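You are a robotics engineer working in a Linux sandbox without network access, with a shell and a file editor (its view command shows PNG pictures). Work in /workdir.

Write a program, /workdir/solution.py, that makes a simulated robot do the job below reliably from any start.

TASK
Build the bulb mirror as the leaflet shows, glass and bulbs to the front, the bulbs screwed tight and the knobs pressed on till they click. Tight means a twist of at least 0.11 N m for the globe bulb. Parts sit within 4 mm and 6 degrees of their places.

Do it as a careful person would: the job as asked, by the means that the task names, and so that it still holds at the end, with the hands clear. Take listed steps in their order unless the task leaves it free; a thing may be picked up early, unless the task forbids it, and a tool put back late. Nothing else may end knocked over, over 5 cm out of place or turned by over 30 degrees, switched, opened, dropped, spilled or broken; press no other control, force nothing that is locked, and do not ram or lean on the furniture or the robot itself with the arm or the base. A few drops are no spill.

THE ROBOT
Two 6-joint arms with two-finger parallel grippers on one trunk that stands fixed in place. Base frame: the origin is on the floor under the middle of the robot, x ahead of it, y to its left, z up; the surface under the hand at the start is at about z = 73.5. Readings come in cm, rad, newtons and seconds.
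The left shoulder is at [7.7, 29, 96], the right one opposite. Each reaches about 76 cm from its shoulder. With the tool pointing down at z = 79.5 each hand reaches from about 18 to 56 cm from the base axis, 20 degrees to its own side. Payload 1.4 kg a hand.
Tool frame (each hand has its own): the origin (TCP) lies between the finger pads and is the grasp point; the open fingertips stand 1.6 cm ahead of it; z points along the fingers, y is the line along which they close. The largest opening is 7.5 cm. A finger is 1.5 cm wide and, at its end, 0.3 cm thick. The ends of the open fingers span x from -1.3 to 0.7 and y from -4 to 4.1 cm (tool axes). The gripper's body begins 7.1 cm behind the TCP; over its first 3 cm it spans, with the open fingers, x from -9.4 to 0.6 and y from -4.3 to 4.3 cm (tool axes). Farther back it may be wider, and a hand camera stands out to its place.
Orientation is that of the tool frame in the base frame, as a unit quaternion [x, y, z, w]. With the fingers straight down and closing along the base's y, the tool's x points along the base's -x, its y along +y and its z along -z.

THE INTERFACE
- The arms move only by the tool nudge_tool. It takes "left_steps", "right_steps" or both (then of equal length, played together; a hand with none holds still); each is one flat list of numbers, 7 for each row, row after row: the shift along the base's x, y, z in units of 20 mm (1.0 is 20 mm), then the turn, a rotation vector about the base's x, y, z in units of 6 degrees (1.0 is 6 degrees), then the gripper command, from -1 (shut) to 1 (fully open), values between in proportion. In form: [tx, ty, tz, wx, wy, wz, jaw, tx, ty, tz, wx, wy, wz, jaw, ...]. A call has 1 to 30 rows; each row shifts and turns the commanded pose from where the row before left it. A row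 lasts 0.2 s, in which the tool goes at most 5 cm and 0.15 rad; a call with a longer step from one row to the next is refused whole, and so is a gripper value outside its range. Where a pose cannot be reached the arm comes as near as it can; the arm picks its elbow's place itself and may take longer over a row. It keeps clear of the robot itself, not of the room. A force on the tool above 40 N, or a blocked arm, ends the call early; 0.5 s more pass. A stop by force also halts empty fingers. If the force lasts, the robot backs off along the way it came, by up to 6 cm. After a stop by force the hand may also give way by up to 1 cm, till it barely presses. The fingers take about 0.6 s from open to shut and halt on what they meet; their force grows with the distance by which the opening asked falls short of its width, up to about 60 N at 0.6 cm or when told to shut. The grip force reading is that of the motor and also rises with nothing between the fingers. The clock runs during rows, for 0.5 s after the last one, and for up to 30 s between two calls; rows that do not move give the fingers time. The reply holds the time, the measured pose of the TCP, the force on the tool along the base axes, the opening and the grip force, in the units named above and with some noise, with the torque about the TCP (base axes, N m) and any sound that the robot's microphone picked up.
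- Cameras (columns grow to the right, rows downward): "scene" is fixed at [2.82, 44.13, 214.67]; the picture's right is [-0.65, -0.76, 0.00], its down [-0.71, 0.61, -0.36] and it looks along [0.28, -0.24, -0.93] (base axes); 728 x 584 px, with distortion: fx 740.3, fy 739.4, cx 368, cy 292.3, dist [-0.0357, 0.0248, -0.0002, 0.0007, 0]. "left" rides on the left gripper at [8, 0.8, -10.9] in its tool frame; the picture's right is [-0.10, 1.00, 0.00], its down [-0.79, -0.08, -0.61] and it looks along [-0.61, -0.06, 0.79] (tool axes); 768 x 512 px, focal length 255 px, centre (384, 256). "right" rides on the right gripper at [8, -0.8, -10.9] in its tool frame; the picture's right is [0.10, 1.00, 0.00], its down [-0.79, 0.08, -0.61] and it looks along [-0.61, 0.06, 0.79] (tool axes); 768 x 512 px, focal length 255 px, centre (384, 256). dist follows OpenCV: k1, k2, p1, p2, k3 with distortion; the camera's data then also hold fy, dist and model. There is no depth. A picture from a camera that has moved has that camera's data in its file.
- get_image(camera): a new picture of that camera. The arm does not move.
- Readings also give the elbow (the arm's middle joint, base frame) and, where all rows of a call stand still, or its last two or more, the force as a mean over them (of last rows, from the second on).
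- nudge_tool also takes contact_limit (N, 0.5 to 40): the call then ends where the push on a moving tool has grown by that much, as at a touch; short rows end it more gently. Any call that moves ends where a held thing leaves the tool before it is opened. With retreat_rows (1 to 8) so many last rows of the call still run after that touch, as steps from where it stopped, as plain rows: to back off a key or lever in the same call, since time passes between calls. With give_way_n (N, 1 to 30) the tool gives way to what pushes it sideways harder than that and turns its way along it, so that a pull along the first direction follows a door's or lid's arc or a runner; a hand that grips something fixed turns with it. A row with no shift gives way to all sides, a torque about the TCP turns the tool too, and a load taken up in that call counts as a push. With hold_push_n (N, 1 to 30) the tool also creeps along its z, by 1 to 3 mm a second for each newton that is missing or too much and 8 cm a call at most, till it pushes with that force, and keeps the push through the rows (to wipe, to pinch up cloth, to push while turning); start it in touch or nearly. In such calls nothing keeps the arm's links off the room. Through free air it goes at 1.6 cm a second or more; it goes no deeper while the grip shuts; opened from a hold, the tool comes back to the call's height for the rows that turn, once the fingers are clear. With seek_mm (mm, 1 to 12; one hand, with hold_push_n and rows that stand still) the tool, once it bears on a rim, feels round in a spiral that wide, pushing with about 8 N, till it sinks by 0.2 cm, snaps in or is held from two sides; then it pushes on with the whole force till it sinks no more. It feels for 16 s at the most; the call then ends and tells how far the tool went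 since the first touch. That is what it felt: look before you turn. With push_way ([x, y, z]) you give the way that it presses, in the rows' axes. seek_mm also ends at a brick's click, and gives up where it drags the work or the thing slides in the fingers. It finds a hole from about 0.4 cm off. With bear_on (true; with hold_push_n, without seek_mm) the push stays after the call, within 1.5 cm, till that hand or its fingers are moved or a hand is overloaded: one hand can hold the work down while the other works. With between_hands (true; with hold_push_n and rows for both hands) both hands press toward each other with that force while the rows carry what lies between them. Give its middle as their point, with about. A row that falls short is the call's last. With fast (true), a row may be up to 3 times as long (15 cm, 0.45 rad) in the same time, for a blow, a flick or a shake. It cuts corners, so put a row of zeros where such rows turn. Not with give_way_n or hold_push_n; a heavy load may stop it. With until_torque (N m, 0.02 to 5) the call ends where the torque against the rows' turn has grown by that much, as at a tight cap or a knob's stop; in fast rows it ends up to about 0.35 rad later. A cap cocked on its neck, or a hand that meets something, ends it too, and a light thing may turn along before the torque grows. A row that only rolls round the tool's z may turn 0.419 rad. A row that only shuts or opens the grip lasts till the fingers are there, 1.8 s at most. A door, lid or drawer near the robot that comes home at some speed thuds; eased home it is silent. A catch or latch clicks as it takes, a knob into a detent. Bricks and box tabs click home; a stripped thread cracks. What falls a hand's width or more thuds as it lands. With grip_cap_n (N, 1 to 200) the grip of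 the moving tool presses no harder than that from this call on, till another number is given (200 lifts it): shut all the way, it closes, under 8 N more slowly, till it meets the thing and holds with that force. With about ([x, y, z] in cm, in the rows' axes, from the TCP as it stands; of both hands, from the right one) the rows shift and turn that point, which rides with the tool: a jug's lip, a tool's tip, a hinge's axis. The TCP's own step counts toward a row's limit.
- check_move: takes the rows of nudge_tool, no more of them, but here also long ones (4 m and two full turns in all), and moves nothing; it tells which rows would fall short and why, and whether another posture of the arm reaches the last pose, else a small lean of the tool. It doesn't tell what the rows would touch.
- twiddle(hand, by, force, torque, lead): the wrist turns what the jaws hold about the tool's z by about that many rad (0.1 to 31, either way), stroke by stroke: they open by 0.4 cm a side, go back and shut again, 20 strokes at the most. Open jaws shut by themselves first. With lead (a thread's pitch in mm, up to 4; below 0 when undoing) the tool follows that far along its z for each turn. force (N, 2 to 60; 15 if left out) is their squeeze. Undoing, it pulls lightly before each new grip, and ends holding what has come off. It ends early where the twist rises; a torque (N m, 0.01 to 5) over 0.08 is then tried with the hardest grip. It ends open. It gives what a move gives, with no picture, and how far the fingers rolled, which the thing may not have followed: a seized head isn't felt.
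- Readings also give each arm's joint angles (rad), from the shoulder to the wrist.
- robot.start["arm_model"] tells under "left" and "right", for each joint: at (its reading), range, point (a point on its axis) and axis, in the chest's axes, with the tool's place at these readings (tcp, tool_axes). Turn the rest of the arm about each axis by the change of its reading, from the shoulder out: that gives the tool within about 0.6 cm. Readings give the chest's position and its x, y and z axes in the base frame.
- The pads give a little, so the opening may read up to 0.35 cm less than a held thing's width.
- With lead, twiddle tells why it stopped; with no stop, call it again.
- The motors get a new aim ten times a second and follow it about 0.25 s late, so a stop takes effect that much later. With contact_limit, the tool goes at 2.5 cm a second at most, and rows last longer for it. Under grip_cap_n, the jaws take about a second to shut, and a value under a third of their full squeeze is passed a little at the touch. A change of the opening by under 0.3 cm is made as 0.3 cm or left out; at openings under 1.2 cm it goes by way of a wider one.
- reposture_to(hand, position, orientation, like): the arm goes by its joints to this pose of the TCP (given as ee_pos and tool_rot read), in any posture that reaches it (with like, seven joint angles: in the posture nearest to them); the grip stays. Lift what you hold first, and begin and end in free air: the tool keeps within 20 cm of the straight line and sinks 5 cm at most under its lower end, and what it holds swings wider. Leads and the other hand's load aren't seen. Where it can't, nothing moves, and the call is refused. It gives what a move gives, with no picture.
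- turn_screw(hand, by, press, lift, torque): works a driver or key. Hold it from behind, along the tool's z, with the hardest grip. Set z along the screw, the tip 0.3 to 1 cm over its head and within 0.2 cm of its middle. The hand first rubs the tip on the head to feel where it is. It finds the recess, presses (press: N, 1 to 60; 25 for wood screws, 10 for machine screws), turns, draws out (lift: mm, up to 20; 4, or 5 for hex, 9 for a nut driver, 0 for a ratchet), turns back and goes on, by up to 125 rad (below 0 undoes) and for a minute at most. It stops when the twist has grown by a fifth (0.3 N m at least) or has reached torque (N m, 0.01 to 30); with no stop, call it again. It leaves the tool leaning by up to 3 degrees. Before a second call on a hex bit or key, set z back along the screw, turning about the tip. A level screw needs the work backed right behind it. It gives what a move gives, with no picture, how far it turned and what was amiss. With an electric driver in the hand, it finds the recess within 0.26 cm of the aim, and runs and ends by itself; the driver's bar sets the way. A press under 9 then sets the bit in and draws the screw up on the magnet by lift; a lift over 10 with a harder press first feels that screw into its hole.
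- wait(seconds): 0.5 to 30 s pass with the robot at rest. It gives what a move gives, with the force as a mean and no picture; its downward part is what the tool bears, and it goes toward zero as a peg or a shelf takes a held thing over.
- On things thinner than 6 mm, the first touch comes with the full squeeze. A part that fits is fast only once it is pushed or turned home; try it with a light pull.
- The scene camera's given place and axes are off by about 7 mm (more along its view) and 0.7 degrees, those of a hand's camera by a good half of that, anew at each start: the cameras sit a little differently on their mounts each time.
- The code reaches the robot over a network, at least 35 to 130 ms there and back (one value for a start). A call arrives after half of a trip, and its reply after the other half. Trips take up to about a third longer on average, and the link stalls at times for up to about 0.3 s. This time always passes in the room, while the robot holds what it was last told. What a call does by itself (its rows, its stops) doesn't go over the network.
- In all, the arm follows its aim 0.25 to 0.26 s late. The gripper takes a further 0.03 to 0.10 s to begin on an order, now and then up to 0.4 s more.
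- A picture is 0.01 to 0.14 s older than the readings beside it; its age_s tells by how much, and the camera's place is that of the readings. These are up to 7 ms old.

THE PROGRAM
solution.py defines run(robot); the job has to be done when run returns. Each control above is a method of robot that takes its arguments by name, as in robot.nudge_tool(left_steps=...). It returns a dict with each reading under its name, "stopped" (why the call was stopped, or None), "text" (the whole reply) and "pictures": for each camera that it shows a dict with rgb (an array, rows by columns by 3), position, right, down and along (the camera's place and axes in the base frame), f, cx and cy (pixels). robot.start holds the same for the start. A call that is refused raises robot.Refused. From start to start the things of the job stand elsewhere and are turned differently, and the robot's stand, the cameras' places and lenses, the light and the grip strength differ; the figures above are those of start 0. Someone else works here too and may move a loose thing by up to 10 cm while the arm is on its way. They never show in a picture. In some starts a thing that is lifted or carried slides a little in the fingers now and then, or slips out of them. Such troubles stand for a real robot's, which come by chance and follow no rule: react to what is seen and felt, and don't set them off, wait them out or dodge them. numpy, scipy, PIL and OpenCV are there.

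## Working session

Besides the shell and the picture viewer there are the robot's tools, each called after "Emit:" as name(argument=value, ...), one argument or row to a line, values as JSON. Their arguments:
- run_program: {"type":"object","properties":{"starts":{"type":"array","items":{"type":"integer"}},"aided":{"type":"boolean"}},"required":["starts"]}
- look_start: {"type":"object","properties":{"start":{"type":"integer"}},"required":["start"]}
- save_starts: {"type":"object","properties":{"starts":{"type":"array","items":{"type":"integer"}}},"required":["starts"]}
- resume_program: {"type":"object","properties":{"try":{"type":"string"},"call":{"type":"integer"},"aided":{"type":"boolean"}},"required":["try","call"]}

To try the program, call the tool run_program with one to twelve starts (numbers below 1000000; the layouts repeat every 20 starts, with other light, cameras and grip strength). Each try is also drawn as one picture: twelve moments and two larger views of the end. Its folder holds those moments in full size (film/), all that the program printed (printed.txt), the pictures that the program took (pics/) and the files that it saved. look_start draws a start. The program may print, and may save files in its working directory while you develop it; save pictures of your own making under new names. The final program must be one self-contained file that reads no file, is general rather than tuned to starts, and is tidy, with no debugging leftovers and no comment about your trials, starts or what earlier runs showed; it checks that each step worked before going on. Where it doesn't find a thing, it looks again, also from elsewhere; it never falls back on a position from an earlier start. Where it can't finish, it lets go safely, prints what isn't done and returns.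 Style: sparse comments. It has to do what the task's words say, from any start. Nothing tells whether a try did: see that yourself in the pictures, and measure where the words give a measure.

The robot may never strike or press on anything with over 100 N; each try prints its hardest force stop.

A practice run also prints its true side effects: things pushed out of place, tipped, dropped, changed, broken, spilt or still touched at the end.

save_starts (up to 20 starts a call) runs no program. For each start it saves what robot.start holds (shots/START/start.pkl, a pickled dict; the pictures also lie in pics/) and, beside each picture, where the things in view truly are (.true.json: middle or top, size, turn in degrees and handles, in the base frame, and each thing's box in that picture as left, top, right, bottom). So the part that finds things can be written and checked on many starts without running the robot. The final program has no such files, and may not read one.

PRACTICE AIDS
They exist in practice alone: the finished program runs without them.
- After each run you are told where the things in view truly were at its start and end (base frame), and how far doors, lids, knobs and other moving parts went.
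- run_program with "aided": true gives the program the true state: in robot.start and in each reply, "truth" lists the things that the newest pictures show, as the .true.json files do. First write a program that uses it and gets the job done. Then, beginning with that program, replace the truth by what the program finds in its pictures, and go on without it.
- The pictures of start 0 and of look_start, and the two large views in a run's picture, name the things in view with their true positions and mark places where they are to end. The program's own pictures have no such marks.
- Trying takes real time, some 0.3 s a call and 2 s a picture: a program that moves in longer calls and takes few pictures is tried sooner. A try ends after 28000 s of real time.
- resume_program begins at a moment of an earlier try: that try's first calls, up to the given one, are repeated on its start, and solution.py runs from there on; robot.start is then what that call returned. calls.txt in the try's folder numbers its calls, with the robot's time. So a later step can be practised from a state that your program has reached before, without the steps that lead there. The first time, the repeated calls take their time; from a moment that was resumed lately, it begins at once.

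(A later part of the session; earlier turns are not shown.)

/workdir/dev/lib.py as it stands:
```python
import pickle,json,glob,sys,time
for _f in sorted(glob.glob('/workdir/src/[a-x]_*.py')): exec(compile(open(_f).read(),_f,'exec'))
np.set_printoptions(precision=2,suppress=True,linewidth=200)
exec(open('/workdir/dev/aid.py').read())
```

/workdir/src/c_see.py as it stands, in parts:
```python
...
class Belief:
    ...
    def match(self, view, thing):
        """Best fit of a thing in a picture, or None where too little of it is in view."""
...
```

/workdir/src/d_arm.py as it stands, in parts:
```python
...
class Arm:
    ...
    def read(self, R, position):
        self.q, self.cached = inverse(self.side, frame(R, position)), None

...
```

```bash
cd /workdir; cat src/f_find.py src/g_grasp.py
```

```text
# ---------------------------------------------------------------- finding things

WHITE, WARM, DARK = range(3)
CONTRAST = (0.06, 0.08, 0.3)
CELL = 0.3


def border(tint, height, half_x, half_y, reach, centre=(0, 0)):
    """Four rows of spots inside a rectangle that have more of a tint than their partners outside."""
    sides = []
    for out, half, other in ((X, half_x, half_y), (Y, half_y, half_x), (-X, half_x, half_y), (-Y, half_y, half_x)):
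        spots = centre + out[:2] * half + out[1::-1] * np.linspace(-0.7, 0.7, int(min(other + 1, 7)))[:, None] * other
        sides.append((tint, height, spots - out[:2] * reach, spots + out[:2] * reach))
    return sides


def blob(tint, height, inner, outer):
    out = rz(np.arange(0, 360, 30))[:, :2, 0]
    return [(tint, height, part * inner, part * outer) for part in np.split(out, 2)]


def dots(tint, height, centres, offsets):
    """Spots that have more of a tint than the places at the offsets from them."""
    centres, offsets = np.array(centres, float), np.array(offsets, float)
    return [(tint, height, np.repeat(centres, len(offsets), 0), (centres[:, None] + offsets).reshape(-1, 2))]


def swapped(sides):
    return [(tint, height, outer, inner) for tint, height, inner, outer in sides]


class Pattern:
    """How a thing looks from above, the ways in which it can lie there, and the scores that prove it."""

    def __init__(self, sides, yaws, rests, least, fit):
        self.sides, self.yaws, self.rests, self.least, self.fit = sides, yaws, np.array(rests), least, fit

    def scan(self, view, low, high, strictness=1):
        """The best places of the pattern between two corners of the table, as rows of score, x, y and yaw."""
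        camera, margin = view.arm.camera(), int(max(norm(np.vstack(s[2:])).max() for s in self.sides) / CELL) + 2
        x, y = (np.arange(a - margin * CELL, b + margin * CELL, CELL) for a, b in zip(low, high))
        maps = {}
        for tint, height in {side[:2] for side in self.sides}:
            uv, depth = project(camera, np.stack(np.broadcast_arrays(x[:, None], y, TABLE + height), 2))
            hidden = (depth < 2) | (depth > 70) | (sample(view.mask, uv) > 0)
            maps[tint, height] = np.where(hidden, np.float32('nan'), sample(view.tint(tint), uv) / CONTRAST[tint])
        rows, columns = len(x) - 2 * margin, len(y) - 2 * margin
        best, best_yaw = np.full((rows, columns), -1, np.float32), np.zeros((rows, columns))
        for yaw in self.yaws:
            means = []
            for tint, height, *spots in self.sides:
                total, seen = 0, maps[tint, height]
                for (i, j), (k, m) in np.rint(np.stack(spots, 1) @ rz(yaw)[:2, :2].T / CELL).astype(int) + margin:
                    step = seen[i:i + rows, j:j + columns] - seen[k:k + rows, m:m + columns]
                    total = total + cv2.patchNaNs(step / (abs(step) + 1), 0.1)
                means.append(total / len(spots[0]))
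            score = 0.7 * np.mean(means, 0) + 0.3 * np.min(means, 0)
            best_yaw[score > best] = yaw
            best = np.maximum(best, score)
        best = cv2.GaussianBlur(best, (0, 0), 1)
        i, j = np.nonzero((best == cv2.dilate(best, np.ones((7, 7)))) & (best > strictness * self.least))
        places = np.c_[best[i, j], x[i + margin], y[j + margin], best_yaw[i, j]]
        return places[np.argsort(-places[:, 0])]


def patterns():
    half_turn, full_turn, facing = np.arange(0, 180, 3), np.arange(0, 360, 4), np.arange(-132, -47, 3)
    rim = swapped(border(WARM, 1.2, 13, 16, 1.1))
    card = border(WARM, 1.85, 9.9, 6.25, 0.8, (0, -1.75)) + border(WARM, 2.6, 11.2, 1.7, 0.8, (0, 11.5))[::2]
    nests = dots(WHITE, 5.0, np.array(NESTS)[:, :2, 3], [(-3.3, 0), (3.3, 0)])
    rail = border(WHITE, 3.4, 12.3, 1.8, 0.6) + swapped(dots(WHITE, 4.3, [(-4, 0), (4, 0)], [(-2.8, 0), (2.8, 0)]))
    post = border(WHITE, 3.4, 1.8, 9.1, 0.6) + swapped(dots(WHITE, 4.3, [(0, -2.3), (0, 5.3)], [(0, -2.8), (0, 2.6)]))
    return {'bulb tray': [Pattern(rim[::2] + card + nests * 2, facing, [EYE], 0.36, 0.48)],
            'base': [Pattern(border(WHITE, BASE_TOP, 14.5, 6, 0.9), half_turn, rz([0, 180]), 0.5, 0.72)],
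            'frame tray': [Pattern(rim, facing, [EYE], 0.4, 0.72)],
            'rail': [Pattern(rail, half_turn, [move(0, 0, 1.5) @ rx(-90)], 0.53, 0.64)],
            'post': [Pattern(post, full_turn, [move(0, -9.1, 1.5) @ rx(-90)], 0.5, 0.63)],
            'knob': [Pattern(blob(DARK, 2.1, 1.1, 2.7), [0], [EYE], 0.45, 0.78)],
            'finial': [Pattern(blob(WARM, 2.4, 0.5, 2.2), [0], [EYE], 0.66, 0.6)],
            'bulb': [Pattern(blob(WHITE, 5.0, 1.3, 3.0), [0], [move(0, 0, 4.58)], 0.5, 0.7)]}


PATTERNS = patterns()


def over(tray, points):
    return (abs(apply(inv(tray.pose()), points)[..., :2]) < (13, 16)).all(-1)


def centre_of(thing):
    return Z * {'post': 9, 'pane': 8, 'knob': 1, 'finial': 1.6}.get(thing.kind, 0)


class Finder(Rig):
    """Finds things of which the place isn't known."""

    def __init__(self, robot):
        super().__init__(robot)
        self.area = np.array([(15, -62), (72, 76)], float)
        self.bulb_tray, self.base, self.frame_tray = map(self.belief.add, ('bulb tray', 'base', 'frame tray'))
        self.trays = [self.bulb_tray, self.frame_tray]

    def loose(self, *kinds):
        return [t for t in self.belief.things if t.known and t.parent in (None, *self.trays) and t.kind in kinds]

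    def floor_at(self, points):
        """Height of the table, or of a tray's floor, under points."""
        return TABLE + TRAY_FLOOR * sum(over(tray, points) for tray in self.trays if tray.known)

    def load_trays(self):
        for thing, tray in itertools.product(self.loose(*HANDLING), self.trays):
            if thing.parent is None and over(tray, apply(thing.pose(), centre_of(thing))):
                self.belief.adopt(thing, tray)

    def suppose(self, view, thing, pose, centre):
        """Takes a thing to lie where the picture suggests; its place is tied to the camera's errors."""
        belief = self.belief
        belief.put(thing, None, pose, spread((8, 8, 0.06), (0.3, 0.3, 15)), move(centre))
        sight = unit(centre - view.arm.camera()[:3, 3])
        A = np.vstack([np.c_[np.eye(3) - np.outer(sight, sight), np.zeros((3, 3))] / 0.3, np.r_[0, 0, 0, sight] / 0.035])
        A = A @ adjoint(move(-centre) @ pose)
        belief.update(belief.relative(thing, view.arm), A.T @ A, np.zeros(6))

    def candidates(self, view, thing, low, high):
        """Rows of merit, pose and centre of the ways in which a thing may lie in a picture."""
        belief, eye, options = self.belief, view.arm.camera()[:3, 3], []
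        flat = thing.kind.endswith('tray')
        riders = [t for t in belief.things if t.known and t.parent is thing]
        others = [t for t in belief.things if t.known and t not in riders and not flat]
        tall = np.vstack([TRUNK] + [t.boxes()[5 * t.kind.endswith('tray'):] for t in others])
        P, parent, local = belief.P.copy(), thing.parent, thing.local
        for pattern in PATTERNS[thing.kind]:
            tried = 0
            for score, x, y, yaw in pattern.scan(view, low, high, 0.7 if riders else 1)[:30]:
                centre = np.array([x, y, TABLE + pattern.sides[0][1]])
                poses = move(x, y, TABLE if flat else self.floor_at(centre)) @ rz(yaw) @ pattern.rests
                poses = poses[room_for(poses, thing.shape.probes, tall) > -0.7]
                if riders:
                    poses = poses[(poses[:, :3, 0] @ local[:3, 0] > 0.5) & (norm(poses[:, :3, 3] - local[:3, 3]) < 16)]
                if tried == 4 or not len(poses) or blocked(eye, centre[None], tall, np.zeros(len(tall)))[0]:
                    continue
                tried += 1
                for pose in poses:
                    self.suppose(view, thing, pose, centre)
                    found, *more = (belief.match(view, t) for t in [thing] + riders)
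                    belief.P, thing.known = P.copy(), False
                    if not (found and found.good):
                        continue
                    matches = [m for m in [found, *more] if m]
                    fit = np.average([m.score for m in matches], weights=[m.size for m in matches])
                    shift = move(*(pose[:3, :3] @ found.twist[:3])[:2] * (thing.kind in SMALL), 0)
                    if fit > min(pattern.fit, 0.5 if riders else 1) \
                            and room_for(shift @ pose, thing.shape.probes, tall) > -0.7:
                        options.append((score + fit, shift @ pose, apply(shift, centre)))
        thing.parent, thing.local = parent, local
        return options

    def find(self, view, thing):
        """Searches a picture for a thing."""
        eye = view.arm.camera()[:2, 3]
        low, high = np.maximum(self.area[0], eye - 45), np.minimum(self.area[1], eye + 45)
        options = self.candidates(view, thing, low, high) if (high - low > 1).all() else []
        if options:
            self.suppose(view, thing, *max(options, key=lambda option: option[0])[1:])
            for _ in range(2):
                view.matches.update(self.belief.observe(view, [thing]))
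        return bool(options)


# ---------------------------------------------------------------- grasps and seats

class Handling:
    """How one kind of part is held, and how it slides down its z to get home."""

    def __init__(self, kind, grasps, costs, widths, firm, twins, stroke, keys):
        body = hand_spheres(0)
        clear = room_for(grasps, body[body[:, 3] > 1.5], Thing(kind).boxes()) > 0.2
        self.grasps, self.costs, self.twins, self.stroke = grasps[clear], costs[clear], twins, stroke
        self.widths, self.firm = (np.broadcast_to(values, len(grasps))[clear] for values in (widths, firm))
        self.keys, self.width, self.pairs = np.array(keys, float), np.max(widths), None

    def pairings(self):
        """Which grasps (rows) leave room for a second hand to come into which others (columns)."""
        if self.pairs is None:
            first, second = hand_spheres(self.width), hand_spheres(self.width + 2)
            count = len(self.grasps)
            centres, reach = placed(self.grasps, first).reshape(-1, 3), np.tile(first[:, 3], count)[:, None] + second[:, 3]
            self.pairs = np.zeros((count, count), bool)
            for j in np.flatnonzero(self.firm):
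                gaps = [cdist(centres, spot) - reach for spot in placed(self.grasps[j] @ move(0, 0, [0, -3]), second)]
                self.pairs[:, j] = np.min(gaps, 0).reshape(count, -1).min(1) > 0
        return self.pairs


def fingertip_depth(tilt):
    return 1.6 * np.cos(tilt * DEG) + 1.0 * abs(np.sin(tilt * DEG))


def handlings():
    spins, table = rz(np.arange(0, 360, 15)), {}
    z, side, tilt, flip = grid((8.5, 10.6, 13), (0, -90, 90), np.arange(-40, 51, 10), (0, 180))
    z, side, tilt, flip = (v[(side == 0) | (z == 10.6)] for v in (z, side, tilt, flip))
    table['post'] = Handling('post', move(0, 0, z) @ rz(90 + side) @ move(-0.5, 0, 0) @ ry(90 + tilt) @ rz(flip),
                             0.12 * abs(z - 10) + abs(tilt - 20) / 100, np.where(side, 3.0, 3.6), True, EYE[None],
                             POCKET_DEPTH, [(-1.8, 0, 0), (1.8, 0, 0)])
    x, tilt, flip = grid((0, -2, 2), np.arange(-40, 41, 10), (0, 180))
    table['rail'] = Handling('rail', move(x, -fingertip_depth(tilt) - 0.05, 0) @ rz(tilt) @ rx(-90) @ rz(flip),
                             0.15 * abs(x) + abs(tilt) / 60, 3.6, True, ry([0, 180]), STUD_TOP - POST_TOP,
                             [(-POCKET_X, 0, -1.8), (POCKET_X, 0, -1.8)])
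    x, depth, tilt, flip = grid(np.arange(-7.5, 8, 2.5), (0.4, 2.0, 3.6), np.arange(-40, 41, 10), (0, 180))
    table['pane'] = Handling('pane', move(x, 0, PANE_HEIGHT - depth) @ ry(180 + tilt) @ rz(flip),
                             0.1 * abs(x) + abs(tilt) / 150 + depth / 20, 0.4, True, EYE[None], PANE_HEIGHT + 0.1,
                             [(-PANE_WIDTH / 2, 0, 0), (PANE_WIDTH / 2, 0, 0)])
    tilt = np.arange(-30, 31, 10)
    table['bulb'] = Handling('bulb', ry(180 + tilt), abs(tilt) / 25, 4.0, True, spins, THREAD, [(0, 0, -BULB_TIP)])
    high, tilt = grid((0, 1), np.arange(-60, 61, 10))
    tips = move(0, 0, 0.4 + 0.85 * high + fingertip_depth(tilt)) @ ry(180 + tilt)
    table['knob'] = Handling('knob', tips, abs(tilt) / 60 + high, 2.4, high == 0, spins, SHAFT_TOP - BASE_TOP, [(0, 0, 0)])
    table['finial'] = Handling('finial', tips, abs(tilt) / 100 + high, 2.1, True, spins, 1.3, [(0, 0, 0)])
    return table


def hand_spheres(gap):
    rows = arm_spheres(gap)
    rows = rows[rows[:, 0] == 6]
    return np.c_[rows[:, 1:4], rows[:, 4] + rows[:, 5]]


def stack(*poses):
    return np.stack(np.broadcast_arrays(*poses), -3)


def longest_run(ok):
    """Along the first axis, the length of the longest cyclic run of True and the index where it ends."""
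    runs, run = [], np.zeros(ok.shape[1:], int)
    for row in np.concatenate([ok, ok]):
        run = (run + 1) * row
        runs.append(np.minimum(run, len(ok)))
    return np.max(runs, 0), np.argmax(runs, 0) % len(ok)


THREAD, PITCH, TURNS = 1.3, 0.282, 2
HANDLING = handlings()
SPARE = {'post': 2.0, 'rail': 2.0, 'pane': 2.2, 'bulb': 1.6, 'knob': 1.0, 'finial': 1.0}
LIFT = 4


class Seat:
    """A place in the mirror, in the frame of its base; hosts are the seats of the parts that carry it."""

    def __init__(self, kind, local, hosts=()):
        self.kind, self.local, self.hosts, self.how = kind, local, hosts, HANDLING[kind]
        self.thing, self.done, self.poses, self.free = None, False, None, None

    def boxes(self):
        return Thing(self.kind).boxes(self.local)

    def approach(self, grasps):
        """Tool poses at, before and behind the seat, for each twin and grasp."""
        T = self.local @ self.how.twins[:, None] @ grasps
        heights = np.linspace(0, self.how.stroke + 1.8, 2 + int(self.how.stroke / 3))[1:]
        return stack(T, T @ move(0, 0, -3), *[move(self.local[:3, 2] * h) @ T for h in heights])

    def prepare(self, boxes):
        """Finds which twins and grasps keep the hand clear of the mirror."""
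        self.poses = self.approach(self.how.grasps)
        self.free = (room_for(self.poses, hand_spheres(self.how.width + 0.8), boxes).min(-1) > 0.1) & self.how.firm

    def merit(self, ease):
        """Merit of each grasp and its best twin, from the ease of each twin (first axis) and grasp."""
        if self.kind != 'bulb':
            return ease.max(0) - self.how.costs, ease.argmax(0)
        length, end = longest_run(ease > 0)
        return np.where(length > 4, 0.6 + np.minimum(length, 10) / 8, -9) - self.how.costs, end


def mirror_seats():
    """The leaflet's steps in their order."""
    foot = BASE_TOP - POCKET_DEPTH
    posts = [Seat('post', move(x, POCKET_Y, foot)) for x in (POCKET_X, -POCKET_X)]
    rail = Seat('rail', move(0, POCKET_Y, foot + POST_TOP + 1.8), posts)
    seats = posts + [Seat('pane', move(0, POCKET_Y + GROOVE_Y, BASE_TOP), posts), rail]
    seats += [Seat('finial', post.local @ move(0, 0, POST_TOP + 3.6), [post]) for post in posts]
    seats += [Seat('knob', move(x, SHAFT_Y, BASE_TOP)) for x in (-SHAFT_X, SHAFT_X)]
    sockets = [(post, T) for T in SOCKETS['post'] for post in posts[::-1]] + [(rail, T) for T in SOCKETS['rail']]
    seats += [Seat('bulb', host.local @ T @ move(0, 0, BULB_TIP - THREAD), [host]) for host, T in sockets]
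    boxes = [Thing('base').boxes(), fixed_box((-50, -50, -9), (50, 50, 0))]
    for seat in seats:
        seat.prepare(np.vstack(boxes))
        boxes.append(seat.boxes())
    return seats


def wall_handles():
    """Tool poses on the walls of the base's empty pockets, and their costs."""
    x, way, tilt, flip = grid((-1, 1), (0, 1), (-20, -10, 0, 10, 20), (0, 180))
    T = move(np.where(way, 13.4 * x, POCKET_X * x), np.where(way, POCKET_Y, 4.85), BASE_TOP + 0.45) @ rz(90 * way)
    return T @ ry(180 + tilt) @ rz(flip) @ move(0.45, 0, 0), abs(tilt) / 40


def rim_handles():
    x, tilt, flip = grid((0, -1.5, 1.5, -3, 3, -5, 5, -7.5, 7.5), (-20, 0, 20), (0, 180))
    T = move(x, -15.8, TRAY_FLOOR + 0.35 + fingertip_depth(tilt)) @ ry(180 + tilt) @ rz(flip) @ move(0.3, 0, 0)
    return T, abs(x) / 5 + abs(tilt) / 40


def fingertip_handles():
    """Tool poses whose shut fingertips touch a face that looks along -x, low down, and their costs."""
    pitch, lean, roll = grid((12, 25, 38, 50), (0, -20, 20), np.arange(0, 360, 45))
    reach = abs(np.cos(roll * DEG) * np.cos(pitch * DEG)) + 0.35 * abs(np.sin(roll * DEG))
    T = move(-reach, 0, 1.1 + 0.6 * fingertip_depth(pitch) - 0.96 * np.cos(pitch * DEG)) @ rx(lean)
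    return T @ tool((0, 0, 0), 0, pitch, roll) @ move(0.3, 0, -1.6), pitch / 100 + abs(lean) / 60


def pushes(friction_lever=11.0, stride=0.7):
    """Places on the base's sides, with x pointing inward, and the arcs along which a push there slides it."""
    sides = [(x, -6 * k, 90 * k) for k in (1, -1) for x in np.linspace(-12.8, 12.8, 9)]
    sides += [(-14.5 * k, y, 90 - 90 * k) for k in (1, -1) for y in (-4, 0, 4)]
    x, y, yaw = np.repeat(sides, 3, 0).T
    force = rz(yaw + np.tile((0, -18, 18), len(sides)))[:, :3, 0]
    spin = (x * force[:, 1] - y * force[:, 0]) / friction_lever ** 2
    share = stride / norm(force + spin[:, None] * np.c_[-y, x, 0 * x])
    half = rz(spin * share / 2 / DEG)
    step = half @ move(force * share[:, None]) @ half
    return move(x, y, 0) @ rz(yaw), np.stack([np.linalg.matrix_power(step, k) for k in range(27)], 1)


PUSH_PLACES, PUSH_ARCS = pushes()
STANDOFF = move(-0.9, 0, 0)


def ease_of(room, free=0.6):
    return np.where((room > 3) & (free > 0.1), np.minimum(free, 0.6) + np.minimum(room, 12) / 10, -9)


def comfort(rig, arm, poses, boxes, gap, load=None, wanted=True):
    """How well the arm does at all of these poses (last axis); below 0 where it can't."""
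    q = arm.solve(poses)
    room = np.where(wanted, joint_room(q).min(-1), -9)
    free = np.full(room.shape, -9.0)
    free[room > 3] = rig.clearance(arm, q[room > 3], boxes, gap, load).reshape(-1, q.shape[-2]).min(1)
    return ease_of(room, free)


def rate_picks(rig, arm, thing, pose=None, ignore=()):
    """Ease of each twin and grasp of a part where it lies."""
    how, pose = HANDLING[thing.kind], thing.pose() if pose is None else pose
    T = pose @ how.twins[:, None] @ how.grasps
    poses = stack(T, T @ move(0, 0, -2), T @ move(0, 0, -4), move(Z * LIFT) @ T)
    boxes = rig.obstacles(arm, [thing, *ignore], other_arm=False)
    if thing.kind != 'pane':
        boxes = np.vstack([boxes, thing.boxes(pose)])
    return comfort(rig, arm, poses, boxes, how.width + SPARE[thing.kind])


def vantages(rig, arm, points, boxes, blinds, near, count=4000):
    """Free joint readings from which the arm's camera sees the points, with the share seen and the eye."""
    rng, middle = rig.belief.rng, points.mean(0)
    q = rng.uniform(LOW, HIGH, (count, 6))
    T = rz(heading(middle - arm.shoulder[:3, 3]) + rng.normal(0, 15, count)) @ ry(rng.uniform(-10, 115, count)) \
        @ turn(2, q[:, 4] - np.pi / 2) @ turn(0, q[:, 5]) @ FLANGE @ arm.mount
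    pixel = np.c_[rng.uniform(130, 640, count), rng.uniform(70, 260, count)]
    pixel[:, 1] = np.where(abs(pixel[:, 0] - CENTRE[0]) < 190, 35 + pixel[:, 1] / 2, pixel[:, 1])
    sight = unit(np.c_[(pixel - CENTRE) / FOCAL, np.ones(count)])
    T[:, :3, 3] = middle - (T[:, :3, :3] @ sight[..., None])[..., 0] * rng.uniform(*near, (count, 1))
    q = arm.solve(T @ inv(arm.mount))
    keep = np.flatnonzero((joint_room(q) > 5) & (T[:, 2, 3] > TABLE + 6))[:900]
    thing = rig.held(arm)
    keep = keep[rig.clearance(arm, q[keep], boxes, load=thing and (thing, thing.local)) > 1.4][:250]
    mask, seen = hand_mask(arm.mount, arm.gap), []
    for camera in T[keep]:
        uv, depth = project(camera, points)
        seen.append(((depth > 0) & (sample(mask, uv) == 0)
                     & ~blocked(camera[:3, 3], points, blinds, np.full(len(blinds), -0.1))).mean())
    return q[keep], np.array(seen), T[keep, :3, 3]
```

```bash
cd /workdir; cat dev/dbg.py dev/common.py dev/xg.py dev/xf.py dev/t2.py dev/ed.py; ls runs | tail -5
```

```text
import pickle,time,os
np.set_printoptions(precision=2,suppress=True,linewidth=200)
class Spy:
    """Counts calls and keeps the truth."""
    def __init__(s,robot):
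        s.robot=robot; s.start=robot.start; s.Refused=robot.Refused; s.calls=0; s.pics=0; s.truth={}; s.note(robot.start); s.t0=time.time(); watchdog(s)
    def note(s,r):
        s.last=r.get('truth') or []
        for t in s.last: s.truth[(t['name'],round(t['centre'][0]),round(t['centre'][1]))]=t
    def __getattr__(s,name):
        f=getattr(s.robot,name)
        def call(**k):
            r=f(**k); s.calls+=1; s.note(r)
            with open('log.pkl','ab') as o: pickle.dump((s.calls,name,k,{a:b for a,b in r.items() if a not in('pictures','truth')}),o)
            if name!='get_image':
                ex=[l for l in r['text'].split('\n') if l and not l.startswith(('time_s','left_','right_','chest','left joints','right joints','stops so far','hardest press','stopped in row'))]
                if ex or r['stopped']: print(f'   !{s.calls}',(r['stopped'] or '')[:90],' | '.join(ex)[:400])
            return r
        return call
def snap(rig,view,tag=''):
    s=rig.robot; s.pics+=1; b=rig.belief
    cv2.imwrite(f'p{s.calls:04d}.jpg',view.rgb[:,:,::-1],[1,97])
    P=b.P; b.P=None; blob=pickle.dumps((b,b.arms.index(view.arm),P.astype(np.float32) if os.environ.get('FULL') else None)); b.P=P
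    open(f'p{s.calls:04d}.pkl','wb').write(blob)
def brief(m): return ' '.join(f"{t.kind[:2]}{x.score:.2f}/{x.surprise:.0f}/{x.doubt:.0f}" for t,x in m.items())
import sys,types,__main__
class Pk(pickle.Pickler):
    def reducer_override(s,o):
        if isinstance(o,type) and globals().get(o.__name__) is o and o.__module__==__name__: return (eval,('__import__("sys").DEVG["%s"]'%o.__name__,))
        return NotImplemented
    def persistent_id(s,o):
        if isinstance(o,Shape):
            return next((k for k in SHAPES if SHAPES[k] is o),'knob')
        if isinstance(o,(Spy,View)): return 'none'
class Un(pickle.Unpickler):
    def persistent_load(s,k): return SHAPES.get(k)
sys.DEVG=globals()
def dump(o,f): Pk(open(f,'wb')).dump(o)
def load(f): return Un(open(f,'rb')).load()
def snap(rig,view):
    s=rig.robot; s.pics+=1; b=rig.belief
    cv2.imwrite(f'p{s.calls:04d}.jpg',view.rgb[:,:,::-1],[1,97])
    P=b.P; b.P=np.diag(P).copy(); dump((b,view.arm,s.last),f'p{s.calls:04d}.pkl'); b.P=P
def checkpoint(rig,tag=''):
    r=rig.reply; rig.reply=None; dump((rig,rig.robot.calls),f'c{rig.robot.calls:04d}.pkl'); rig.reply=r; print('checkpoint',tag,rig.robot.calls,'t',r['time_s'])
def restore(robot,run,call):
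    rig,n=load(f'/workdir/runs/{run}/c{call:04d}.pkl'); rig.robot=Spy(robot); rig.robot.calls=n; rig.reply=robot.start; rig.sounds=[]
    for a in rig.belief.arms: a.lead=getattr(a,'lead',np.zeros(6))
    return rig

def calls(run):
    f=open(__import__('glob').glob(f'/workdir/runs/{run}*')[0]+'/log.pkl','rb'); L=[]
    while 1:
        try: L.append(pickle.load(f))
        except EOFError: return L
import faulthandler,threading
LIMIT=1500
def watchdog(spy):
    def loop():
        last,t=-1,time.time()
        while 1:
            time.sleep(5)
            if spy.calls!=last: last,t=spy.calls,time.time()
            if time.time()-t>300 or time.time()-spy.t0>LIMIT:
                print('WATCHDOG',spy.calls,flush=True); faulthandler.dump_traceback(open('hang.txt','w')); os._exit(3)
    threading.Thread(target=loop,daemon=True).start()
def at_picture(run,check,call,errors=True):
    """The rig of a checkpoint with the arms as they stood at a later picture."""
    run=__import__('glob').glob(f'/workdir/runs/{run}*')[0]
    s,n=load(f'{run}/c{check:04d}.pkl'); b,a,tr=load(f'{run}/p{call:04d}.pkl'); arm=s.belief.arms[b.arms.index(a)]
    for x,y in zip(s.belief.arms,b.arms):
        x.age(abs(x.q-y.q).max()); x.q,x.gap,x.way,x.cached=y.q,y.gap,y.way,None
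    return s,View(arm,cv2.imread(f'{run}/p{call:04d}.jpg')[:,:,::-1].copy())

class Dev(Builder):
    def look(s,arm,things=None):
        v=super().look(arm,things); snap(s,v)
        print('  look',s.robot.calls,arm.name[0],brief(v.matches))
        return v
    def find(s,v,t):
        ok=super().find(v,t)
        if ok: print('  found',t.kind,t.pose()[:3,3],heading(t.pose()[:3,0]).round())
        return ok
    def note(s,tag,*w):
        if tag in('lined up','fetched','done','surveyed'): return checkpoint(s,tag)
        if tag=='overview': return snap(s,w[0])
        if tag=='trouble':
            import traceback; return print('TROUBLE',s.robot.calls,repr(w[0]),' < '.join(f.name for f in traceback.extract_tb(w[0].__traceback__)[:0:-1]))
        if len(w)<3 or not isinstance(w[1],Thing): return print(tag.upper() if tag in('seat','stand') else tag,*w)
        arm,thing,goal=w[:3]
        if tag=='grasp': d=log6(inv(goal)@arm.pose()); return print(tag,thing.kind,s.robot.calls,d[:3],d[3:]/DEG)
        d=log6(inv(goal)@thing.pose()); key=HANDLING[thing.kind].keys[0]; R=goal[:3,:3]
        sd=np.sqrt(np.diag(R.T@s.belief.doubt(thing,s.base,apply(thing.pose(),key))@R))
        print(tag,s.robot.calls,'d',d[:3],(d[3:]/DEG).round(1),'sd',(sd*10).round(1),'F',arm.force@R,'gap',arm.gap,*['%.1f'%v for v in w[3:]])
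def guarded(f):
    def run(robot):
        try: f(robot)
        except Exception:
            import traceback; print(traceback.format_exc()[-900:])
    return run
LIMIT=2400
@guarded
def run(robot):
    s=restore(robot,'022_start5',208); s.bumps=0; s.step_clear(s.right,0.7); s.assemble(); s.stand_down(); print('DONE',[x.kind for x in s.seats if not x.done],s.reply['time_s'],round(time.time()-s.robot.t0))
LIMIT=3000
@guarded
def run(robot):
    s=Dev(Spy(robot)); s.build(); s.stand_down(); print('DONE',[x.kind for x in s.seats if not x.done],s.reply['time_s'],round(time.time()-s.robot.t0))
exec(open('/workdir/dev/lib.py').read()); exec(open('/workdir/dev/dbg.py').read()); exec(open('/workdir/dev/common.py').read())
run='/workdir/runs/024_start5'; ims=[]
for c in map(int,sys.argv[1:]):
    b,arm,tr=load(f'{run}/p{c:04d}.pkl'); b.P=np.zeros((len(b.P),)*2); v=View(arm,cv2.imread(f'{run}/p{c:04d}.jpg')[:,:,::-1].copy())
    t=[t for t in b.things if t.known and isinstance(t.parent,Arm)][0]
    b.loosen(t,spread((0.12,0.1,0.12),(12,12,12)),EYE); out=[]
    for k in range(2):
        x=b.match(v,t); out.append('%.2f/%.1f/%.0f'%(x.score,x.surprise,x.size)); P=b.P.copy(); b.update(*x.measurement); b.P=P
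    print(c,out,t.local[:3,3],t.local[:3,2]/DEG)
    uv=project(arm.camera(),apply(t.pose(),(0,0,-2.2)))[0]; d=norm(project(arm.camera(),apply(t.pose(),[(0,0,2),(0,0,-4.4),(2,0,0),(0,2,0)]))[0]-uv).max()*1.25
    k=150/d; M=np.array([[k,0,150-k*uv[0]],[0,k,150-k*uv[1]]]); im=cv2.warpAffine(v.rgb[:,:,::-1],M,(300,300),flags=cv2.INTER_CUBIC)
    for p in project(arm.camera(),apply(t.pose(),b.visible(v,t)[:,:3]))[0]: cv2.circle(im,tuple(np.rint(M@np.r_[p,1]).astype(int).tolist()),1,(0,0,255),-1)
    cv2.putText(im,str(c),(4,14),0,0.5,(0,0,255),1); ims.append(im)
tile(ims,5)
def sub(f,a,b):
    f='/workdir/'+f; s=open(f).read(); assert a in s,(f,a); open(f,'w').write(s.replace(a,b))
def span(f,a,b,new):
    f='/workdir/'+f; s=open(f).read(); i=s.index(a); j=s.index(b,i+1) if b else len(s); open(f,'w').write(s[:i]+new+s[j:])
021_start5
021_start7
022_start5
023_start5
024_start5
```

```bash
cd /workdir; grep -n "checkpoint" runs/024_start5/printed.txt | tail -20; awk '/checkpoint done 513/{f=1} f' runs/024_start5/printed.txt | cut -c1-170 | head -120
```

```text
301:checkpoint fetched 623 t 1033.3
309:checkpoint lined up 635 t 1066.7
327:checkpoint fetched 661 t 1114.6
330:checkpoint done 663 t 1116.8
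357:checkpoint fetched 717 t 1221.4
365:checkpoint fetched 737 t 1245.3
370:checkpoint lined up 746 t 1275.9
402:checkpoint fetched 801 t 1383.9
407:checkpoint lined up 809 t 1406.9
416:checkpoint lined up 821 t 1424.9
425:checkpoint lined up 833 t 1443.3
433:checkpoint lined up 844 t 1460.7
443:checkpoint lined up 856 t 1477.8
452:checkpoint lined up 868 t 1495.0
461:checkpoint lined up 880 t 1511.6
472:checkpoint done 895 t 1540.0
478:checkpoint fetched 906 t 1559.6
486:checkpoint lined up 917 t 1587.2
517:checkpoint fetched 970 t 1735.2
526:checkpoint lined up 982 t 1762.4
checkpoint done 513 t 822.5
SEAT 8 bulb right
  look 516 r bu0.43/1/2 bu0.07/0/0 bu0.09/1/0 bu0.05/0/1 bu0.07/0/1
  look 519 r bu0.17/4/1 bu0.80/1/1 bu0.54/1/1 bu0.87/1/1 bu0.54/1/0
grasp bulb 520 [-0.03 -0.14  0.02] [-0.08  0.32  0.01]
  look 523 r bu0.30/4/2 bu0.85/1/1 bu0.60/1/1 bu0.51/1/0 bu0.67/1/2
checkpoint fetched 523 t 838.0
  look 527 r ba0.66/1/2 kn0.51/2/1 ra0.62/5/1 po0.60/1/0 bu0.70/1/1 pa0.60/1/1
  look 530 l ra0.49/1/3 fr0.72/1/2 po0.61/1/2 kn0.81/1/1 ba0.78/2/0 pa0.16/0/1 bu0.53/3/3
seen 530 d [-0.09  0.06  2.71] [0.6 4.6 0.7] sd [0.5 0.7 0.3] F [2.51 1.   0.47] gap 3.98
TROUBLE 530 Blocked("a move lies out of the right arm's reach") step < carry_to < line_up < fit < fill < <lambda>
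  look 533 r ra0.65/2/1 bu0.68/1/1 ba0.62/2/1 kn0.51/1/0 pa0.61/1/1 po0.38/1/1 fr0.36/2/1
  look 536 l ra0.71/1/1 po0.53/2/1 ba0.54/0/1 kn0.73/1/0 kn0.63/2/1 po0.67/1/0 bu0.53/1/3 bu0.50/0/0
seen 536 d [-0.23  0.13  2.53] [-0.6 -0.2 -0.4] sd [0.8 0.3 0.3] F [-1.39 -0.    0.52] gap 3.98
  look 538 r ra0.62/2/1 ba0.52/1/1 kn0.48/1/0 bu0.49/0/0 po0.37/1/1 pa0.68/1/1 fr0.38/1/1
  look 539 l ba0.53/1/0 po0.55/1/0 ra0.70/1/0 po0.66/0/0 kn0.77/1/0 kn0.65/1/0 bu0.58/1/1
near 540 d [0.01 0.03 1.6 ] [-0.5  0.3 -0.1] sd [0.7 0.5 0.3] F [-1.49 -1.1   0.62] gap 3.98
checkpoint lined up 540 t 883.2
press 541 d [-0.1   0.09  1.23] [ 0.4  0.  -0.1] sd [0.7 0.6 0.4] F [3.01 0.9  0.96] gap 3.98 0.3
press 542 d [-0.01  0.19  0.87] [0.6 0.1 0.2] sd [0.8 0.6 0.4] F [-1.15  1.09  3.62] gap 3.96 3.0
  look 545 r fr0.45/1/2 ra0.65/1/2 ba0.61/1/1 kn0.54/1/1 bu0.51/0/2 pa0.69/1/1 po0.48/0/0 po0.37/1/1
  look 547 r ra0.62/1/1 ba0.59/1/1 po0.53/1/0 kn0.50/1/0 fr0.27/0/1 pa0.72/0/1 po0.21/0/1 bu0.50/1/1
  look 550 l ra0.69/1/1 po0.53/1/1 kn0.88/1/1 ba0.53/0/1 bu0.62/2/2 po0.51/0/0
seen 550 d [-0.34  0.1   2.67] [3.  3.  0.1] sd [1.9 0.5 0.3] F [2.4  0.1  0.17] gap 3.96
TROUBLE 550 Blocked("a move lies out of the right arm's reach") step < carry_to < line_up < fit < fill < <lambda>
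  look 553 r ra0.62/1/1 ba0.67/1/1 kn0.54/0/0 bu0.73/1/1 kn0.63/0/1 pa0.70/1/1 po0.42/1/1 fr0.44/1/1
  look 557 l ra0.55/1/3 fr0.57/1/1 po0.61/2/1 bu0.35/1/2 fi0.52/1/4 ba0.82/2/0
seen 557 d [-0.36  0.14  2.32] [ 0.6 -0.1 -1.1] sd [1.8 1.2 0.7] F [ 1.1   0.4  -0.01] gap 3.96
  look 559 r ra0.60/3/1 ba0.32/1/1 kn0.55/0/1 po0.35/1/0 fr0.34/2/1 pa0.70/1/1 bu0.70/0/1
  look 560 l po0.60/1/0 ra0.57/1/1 ba0.78/1/0 fr0.69/1/0 fi0.54/1/1 bu0.43/1/2
near 561 d [-0.2   0.65  1.52] [-0.3  0.2  0.4] sd [0.5 0.7 0.5] F [3.01 0.5  0.36] gap 3.96
near 562 d [ 0.04 -0.07  1.54] [-0.3  0.1  0.3] sd [0.5 0.7 0.5] F [-1.09 -0.    0.41] gap 3.96
checkpoint lined up 562 t 920.8
press 563 d [-0.07  0.04  1.27] [ 0.1 -0.1 -0.4] sd [0.6 0.8 0.5] F [0.82 0.8  1.29] gap 3.96 0.9
press 564 d [ 0.04 -0.04  1.07] [-0.1  0.1  0.4] sd [0.6 0.8 0.5] F [2.34 0.99 2.77] gap 3.96 2.4
press 565 d [ 0.04 -0.05  0.8 ] [-0.3  0.1  0.2] sd [0.6 0.8 0.5] F [3.36 1.09 4.26] gap 3.96 3.8
first 566 d [ 0.36 -0.63  0.56] [  -0.2   -1.5 -103.4] sd [1.  1.2 0.8] F [ 1.09 -0.9  -0.62] gap 3.96 103.6
  look 568 l fr0.83/1/0 ba0.83/1/1 ra0.56/2/1 po0.58/2/1 fi0.48/1/1 bu0.39/3/2
started 568 d [ 0.35 -0.6   0.56] [  -0.3   -1.5 -103.9] sd [2.1 2.1 1.3] F [ 1.82 -0.51  1.17] gap 3.96
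  look 570 l fr0.81/0/0 ba0.49/1/1 ra0.58/1/1 po0.60/1/1 fi0.52/1/1 bu0.36/3/5
  look 571 r ra0.82/1/1 ba0.51/1/2 po0.41/1/0 fr0.54/1/1 bu0.26/2/7
released 571 d [ 0.01 -0.    0.47] [ 0.  0. -0.] sd [0.8 0.8 1.5] F [0.  0.7 0. ] gap 4.97 0.1
  look 573 r ra0.58/3/1 ba0.28/5/1 po0.11/1/1 kn0.59/4/1 fr0.43/1/1 pa0.58/1/1 po0.41/2/1 bu0.23/3/7
TROUBLE 578 Lost('the bulb is not where it was') tighten < insert < fit < fill < <lambda>
  look 583 r bu0.24/5/3 ba0.53/1/2 po0.56/1/1 pa0.61/1/0 po0.59/1/0
  look 585 l fi0.49/2/3 ra0.58/2/1 fr0.73/1/1 po0.42/1/1 ba0.76/2/0 kn0.85/1/0 pa0.23/0/1 kn0.84/2/0 bu0.23/1/4
  look 587 r ra0.40/1/3 kn0.92/1/4 ba0.34/2/1 po0.45/4/1 fr0.76/2/0 bu0.24/4/6
  look 589 l fr0.78/1/2 po0.53/2/1 ra0.57/1/1 ba0.60/2/0 kn0.82/1/0 kn0.74/1/0 pa0.48/1/1 po0.62/1/0
  look 591 l ra0.42/1/3 po0.44/0/1 fr0.64/1/1 ba0.70/1/0
  look 593 r ra0.60/1/3 kn0.86/0/1 ba0.59/1/0 po0.48/2/0 fr0.75/0/0
  look 595 r ra0.59/2/2 fi0.74/1/1 ba0.54/1/1 kn0.81/1/0 kn0.83/0/0 po0.41/0/1 pa0.21/0/1 po0.45/1/0 bu0.03/0/1 fr0.52/0/0
  look 597 l fr0.75/1/1 po0.62/1/1 ba0.61/0/0
  look 599 l fr0.81/1/1 po0.57/2/1 kn0.91/1/1 ba0.62/1/0
  look 601 r ra0.65/2/3 ba0.65/1/0 kn0.72/1/0 kn0.76/1/0 po0.51/1/0 pa0.48/1/1 bu0.20/1/1 fr0.65/1/0
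  look 603 l fr0.76/1/1 po0.46/3/1 ba0.61/5/0
  look 605 r ra0.61/1/2 kn0.68/1/0 po0.46/2/1 ba0.71/2/0 bu0.07/2/1 bu0.85/2/1 kn0.67/1/0 fi0.83/0/0 bu0.06/0/0 pa0.36/0/0 po0.43/1/0 fr0.78/0/0
  look 607 r bu0.18/4/1 bu0.82/1/1 bu0.81/1/0 po0.53/1/1 kn0.84/1/0 bu0.14/0/0 bu0.80/1/0 ba0.76/2/0 kn0.84/0/0 bu0.66/0/0 pa0.05/0/1 fr0.79/1/0
  look 609 l fr0.78/2/1 ba0.77/1/1
  look 611 l ba0.77/1/1 fr0.75/1/1 po0.50/1/0 bu0.72/1/0 bu0.28/2/0 bu0.69/0/0 bu0.37/0/0
TROUBLE 611 Failed('the bulb cannot be found') recover
SEAT 8 bulb right
  look 616 r bu0.26/4/2 bu0.84/0/1 bu0.57/1/1 bu0.74/1/1 bu0.07/0/0 ba0.70/3/1
  look 618 r bu0.07/1/1 bu0.78/1/1 bu0.56/1/0 bu0.75/1/1 ba0.66/1/1 bu0.06/0/0
grasp bulb 620 [ 0.14 -0.02  0.11] [ 0.24  0.08 -0.03]
  look 623 r bu0.23/4/1 bu0.65/1/1 bu0.78/1/1 bu0.08/0/0 ba0.55/1/1 bu0.59/2/2
checkpoint fetched 623 t 1033.3
  look 627 r ba0.58/0/1 ra0.67/3/1 po0.60/1/0 kn0.46/2/0 pa0.74/1/1 bu0.75/1/1
  look 630 l fi0.80/2/2 ra0.57/2/1 fr0.69/1/0 po0.65/0/0 bu0.59/2/2 ba0.55/1/0
seen 630 d [-0.15  0.04  2.74] [0.5 1.5 0.1] sd [0.6 0.7 0.3] F [1.41 0.9  0.58] gap 3.96
  look 632 r ba0.48/1/1 po0.57/0/0 ra0.59/1/1 bu0.62/0/0 kn0.47/2/0 pa0.76/1/1
  look 633 l po0.63/0/0 ra0.58/1/0 fr0.68/0/0 ba0.54/0/0 fi0.78/1/0 bu0.55/2/1
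near 634 d [ 0.07 -0.32  1.62] [ 0.4 -0.3  0.4] sd [0.8 0.7 0.4] F [ 1.01 -0.1   0.69] gap 3.96
near 635 d [-0.01  0.12  1.56] [ 0.  -0.3  1.1] sd [0.8 0.8 0.4] F [-0.31 -1.5  -0.8 ] gap 3.96
checkpoint lined up 635 t 1066.7
press 636 d [-0.01  0.09  1.29] [ 0.6 -0.1 -0.5] sd [0.8 0.8 0.4] F [-2.5  -1.5   0.13] gap 3.96 0.9
press 637 d [-0.05  0.17  1.04] [ 0.5 -0.1 -0.5] sd [0.8 0.8 0.5] F [1.03 0.19 1.79] gap 3.96 2.6
press 638 d [0.01 0.2  0.86] [ 0.2 -0.2  0.9] sd [0.8 0.9 0.5] F [2.1  3.17 6.78] gap 3.96 7.6
first 640 d [ 0.25 -0.39  0.53] [  -0.    -0.4 -133.8] sd [1.  1.2 0.7] F [0.42 0.6  1.2 ] gap 3.96 134.7
  look 642 l fr0.79/1/0 ra0.62/0/2 ba0.58/1/0 po0.58/1/1 fi0.74/1/1
started 642 d [ 0.28 -0.34  0.54] [  -0.1   -0.3 -134. ] sd [2.  2.  1.2] F [-0.4   0.3  -0.09] gap 3.96
  look 644 l fr0.79/0/0 ra0.61/0/2 ba0.60/1/0 po0.63/1/1 fi0.80/1/1
  look 645 r ra0.58/1/1 ba0.46/1/1 po0.35/0/0 bu0.67/1/1 fr0.46/1/1 bu0.26/2/7
released 645 d [ 0.03 -0.    0.46] [ 0.   0.  -0.1] sd [0.8 0.8 1.5] F [-0.29  1.3   0.51] gap 4.97 0.3
   !646  heard: thud
  look 647 r ba0.43/2/2 po0.16/1/1 ra0.24/6/1 kn0.44/1/1 pa0.32/1/2 bu0.26/3/7
TROUBLE 650 Blocked("a move lies out of the right arm's reach") trace < line < let_go < tighten < insert < fit < fill < <lambda>
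SEAT 8 bulb right
  look 655 r bu0.18/1/2 bu0.82/0/1 bu0.06/0/1 po0.35/0/2 ba0.60/1/1
  look 657 r bu0.16/3/1 po0.36/1/2 ba0.57/1/1 bu0.79/1/0 bu0.05/0/0
grasp bulb 658 [-0.03 -0.05  0.11] [ 0.13 -0.05 -0.05]
  look 661 r bu0.18/2/1 bu0.09/1/1 po0.39/1/3 ba0.63/1/2 bu0.66/1/2
checkpoint fetched 661 t 1114.6
TROUBLE 662 Blocked('the right arm found no way') go < travel < line_up < fit < fill < <lambda>
TROUBLE 663 Blocked('the right arm found no way') go < travel < line_up < fit < fill < <lambda>
checkpoint done 663 t 1116.8
  look 665 r bu0.69/1/1 bu0.23/4/2 po0.46/6/2 bu0.06/0/1 ba0.69/1/1 bu0.57/1/1
SEAT 9 bulb right
  look 675 r bu0.23/4/2 bu0.05/0/1 po0.36/1/3 ba0.53/1/2 bu0.39/2/7
TROUBLE 675 Lost('the bulb is not where it was') close_in < seize < pick < fetch < fill < <lambda>
  look 678 r bu0.19/3/2 bu0.65/1/1 bu0.51/0/0 bu0.08/1/2 bu0.11/0/0 ra0.47/1/1 po0.43/1/1 kn0.72/2/1 ba0.57/1/0 pa0.61/1/1
  look 680 r ra0.43/3/1 bu0.53/1/1 bu0.54/0/0 bu0.20/0/0 bu0.21/0/1 po0.33/1/0 kn0.72/1/0 ba0.57/1/0 kn0.68/1/0 pa0.15/0/0 po0.32/1/0 bu0.11/1/2
  found bulb tray [ 39.32 -29.49  73.35] -91.0
  look 682 r ra0.46/2/2 bu0.46/1/1 po0.40/1/1 kn0.62/1/0 ba0.70/1/0 bu0.54/2/1 bu0.04/0/1 bu0.10/0/1
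  look 684 r ra0.49/2/2 bu0.41/2/1 po0.42/1/0 bu0.59/2/0 ba0.68/1/0 bu0.10/0/0
  look 686 r ra0.43/3/3 kn0.77/2/1 ba0.60/2/0 bu0.29/2/1 kn0.71/1/0 pa0.37/0/1 po0.38/4/0 fr0.26/1/0 bu0.10/3/3
  look 688 r bu0.46/1/1 bu0.52/1/0 bu0.06/0/0 bu0.13/0/0 ba0.87/0/0
  look 690 r ra0.51/1/3 kn0.72/2/1 ba0.52/2/0 po0.32/1/0 bu0.18/1/1 kn0.61/1/0 pa0.11/0/1 po0.47/0/0 fr0.46/1/0 bu0.22/6/2
  look 692 r bu0.49/2/1 bu0.16/0/0 bu0.10/0/0
  look 694 r ra0.43/2/2 bu0.41/1/1 po0.34/1/0 bu0.53/0/0 bu0.06/0/0 ba0.70/1/0
  look 696 r bu0.68/1/2 bu0.53/2/0 ba0.80/1/0
  look 698 r bu0.66/1/1 bu0.17/0/0 bu0.46/1/0
  look 700 l kn0.79/2/1 ba0.70/2/1 po0.53/1/0 fr0.40/2/1 pa0.52/1/1 bu0.68/2/0 bu0.61/1/0 bu0.26/0/0 bu0.18/0/0 bu0.51/1/4
  look 702 r ra0.55/3/2 bu0.15/1/1 kn0.65/2/0 po0.35/1/0 ba0.38/1/0 pa0.32/0/1 po0.13/0/0 fr0.71/1/0 bu0.07/0/1
  look 704 l fr0.85/1/1 kn0.85/2/1 ba0.74/3/1 kn0.84/0/0 pa0.69/1/1 po0.48/1/0 bu0.22/0/0
  look 706 r ra0.20/1/1 bu0.37/1/2 po0.32/1/3 bu0.79/1/1 kn0.82/1/1 ba0.56/2/0 bu0.03/0/0 kn0.69/1/0 bu0.05/0/1 pa0.05/0/1 po0.20/0/0 fr0.53/2/1 bu0.00/0/2
TROUBLE 706 Failed('the bulb cannot be found') recover
SEAT 9 bulb right
  look 710 r bu0.39/2/2 bu0.11/1/1 bu0.06/0/2
  look 713 r bu0.22/5/1 bu0.70/1/1 bu0.69/0/1
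grasp bulb 714 [0.02 0.08 0.07] [ 0.01  0.01 -0.1 ]
```

```bash
cd /workdir; python - <<'E'
s=open('dev/t2.py').read()
s=s.replace("x=b.match(v,t); out","x=b.match(v,t)\n        if x is None: break\n        out")
open('dev/t2.py','w').write(s)
E
python dev/t2.py 523 527 530 536 539 550 557 560 623 627 630 633 661 717 737
```

```text
523 ['0.68/0.3/93', '0.66/0.2/91'] [-0.02 -0.04  0.11] [ 20.78   0.91 -53.39]
527 ['0.72/0.5/93', '0.72/0.3/90'] [-0.07 -0.02  0.25] [ 23.02  -0.23 -52.47]
530 ['0.54/0.9/131', '0.52/0.1/179'] [ 0.01 -0.01  0.04] [ 29.     1.98 -49.37]
536 ['0.48/1.4/236', '0.52/1.4/177'] [ 0.08 -0.07  0.09] [ 26.69  10.63 -49.57]
539 ['0.50/0.4/230', '0.49/0.3/229'] [ 0.05 -0.06  0.14] [ 16.61   3.19 -54.74]
550 ['0.64/1.3/150', '0.61/0.8/155'] [ 0.04 -0.03  0.14] [ 32.12  13.49 -45.49]
557 ['0.55/1.2/90', '0.53/0.3/86'] [-0.05  0.03  0.25] [ 19.39  -9.2  -53.13]
560 ['0.80/1.6/89', '0.77/0.7/90'] [-0.05 -0.1   0.19] [ 33.83  14.   -44.07]
623 ['0.64/1.2/94', '0.61/1.1/88'] [-0.03 -0.09  0.05] [ 19.67  -1.12 -53.8 ]
627 ['0.76/0.2/94', '0.76/0.2/94'] [-0.02 -0.02  0.07] [ 17.76   1.49 -54.45]
630 ['0.71/1.1/58', '0.68/0.3/65'] [ 0.07 -0.01 -0.05] [  7.52   2.33 -56.75]
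633 ['0.77/0.8/66', '0.83/0.2/62'] [ 0.11 -0.04 -0.1 ] [ 11.96  -3.62 -55.92]
661 ['0.64/1.2/94', '0.63/1.1/88'] [ 0.13 -0.08  0.  ] [ 19.34  -1.11 -53.92]
717 ['0.71/0.5/91', '0.72/0.2/87'] [-0.06 -0.02 -0.03] [ 23.24  -0.11 -52.37]
737 ['0.83/0.3/91', '0.85/0.2/87'] [-0.09 -0.03 -0.04] [ 32.93   1.13 -46.88]
```

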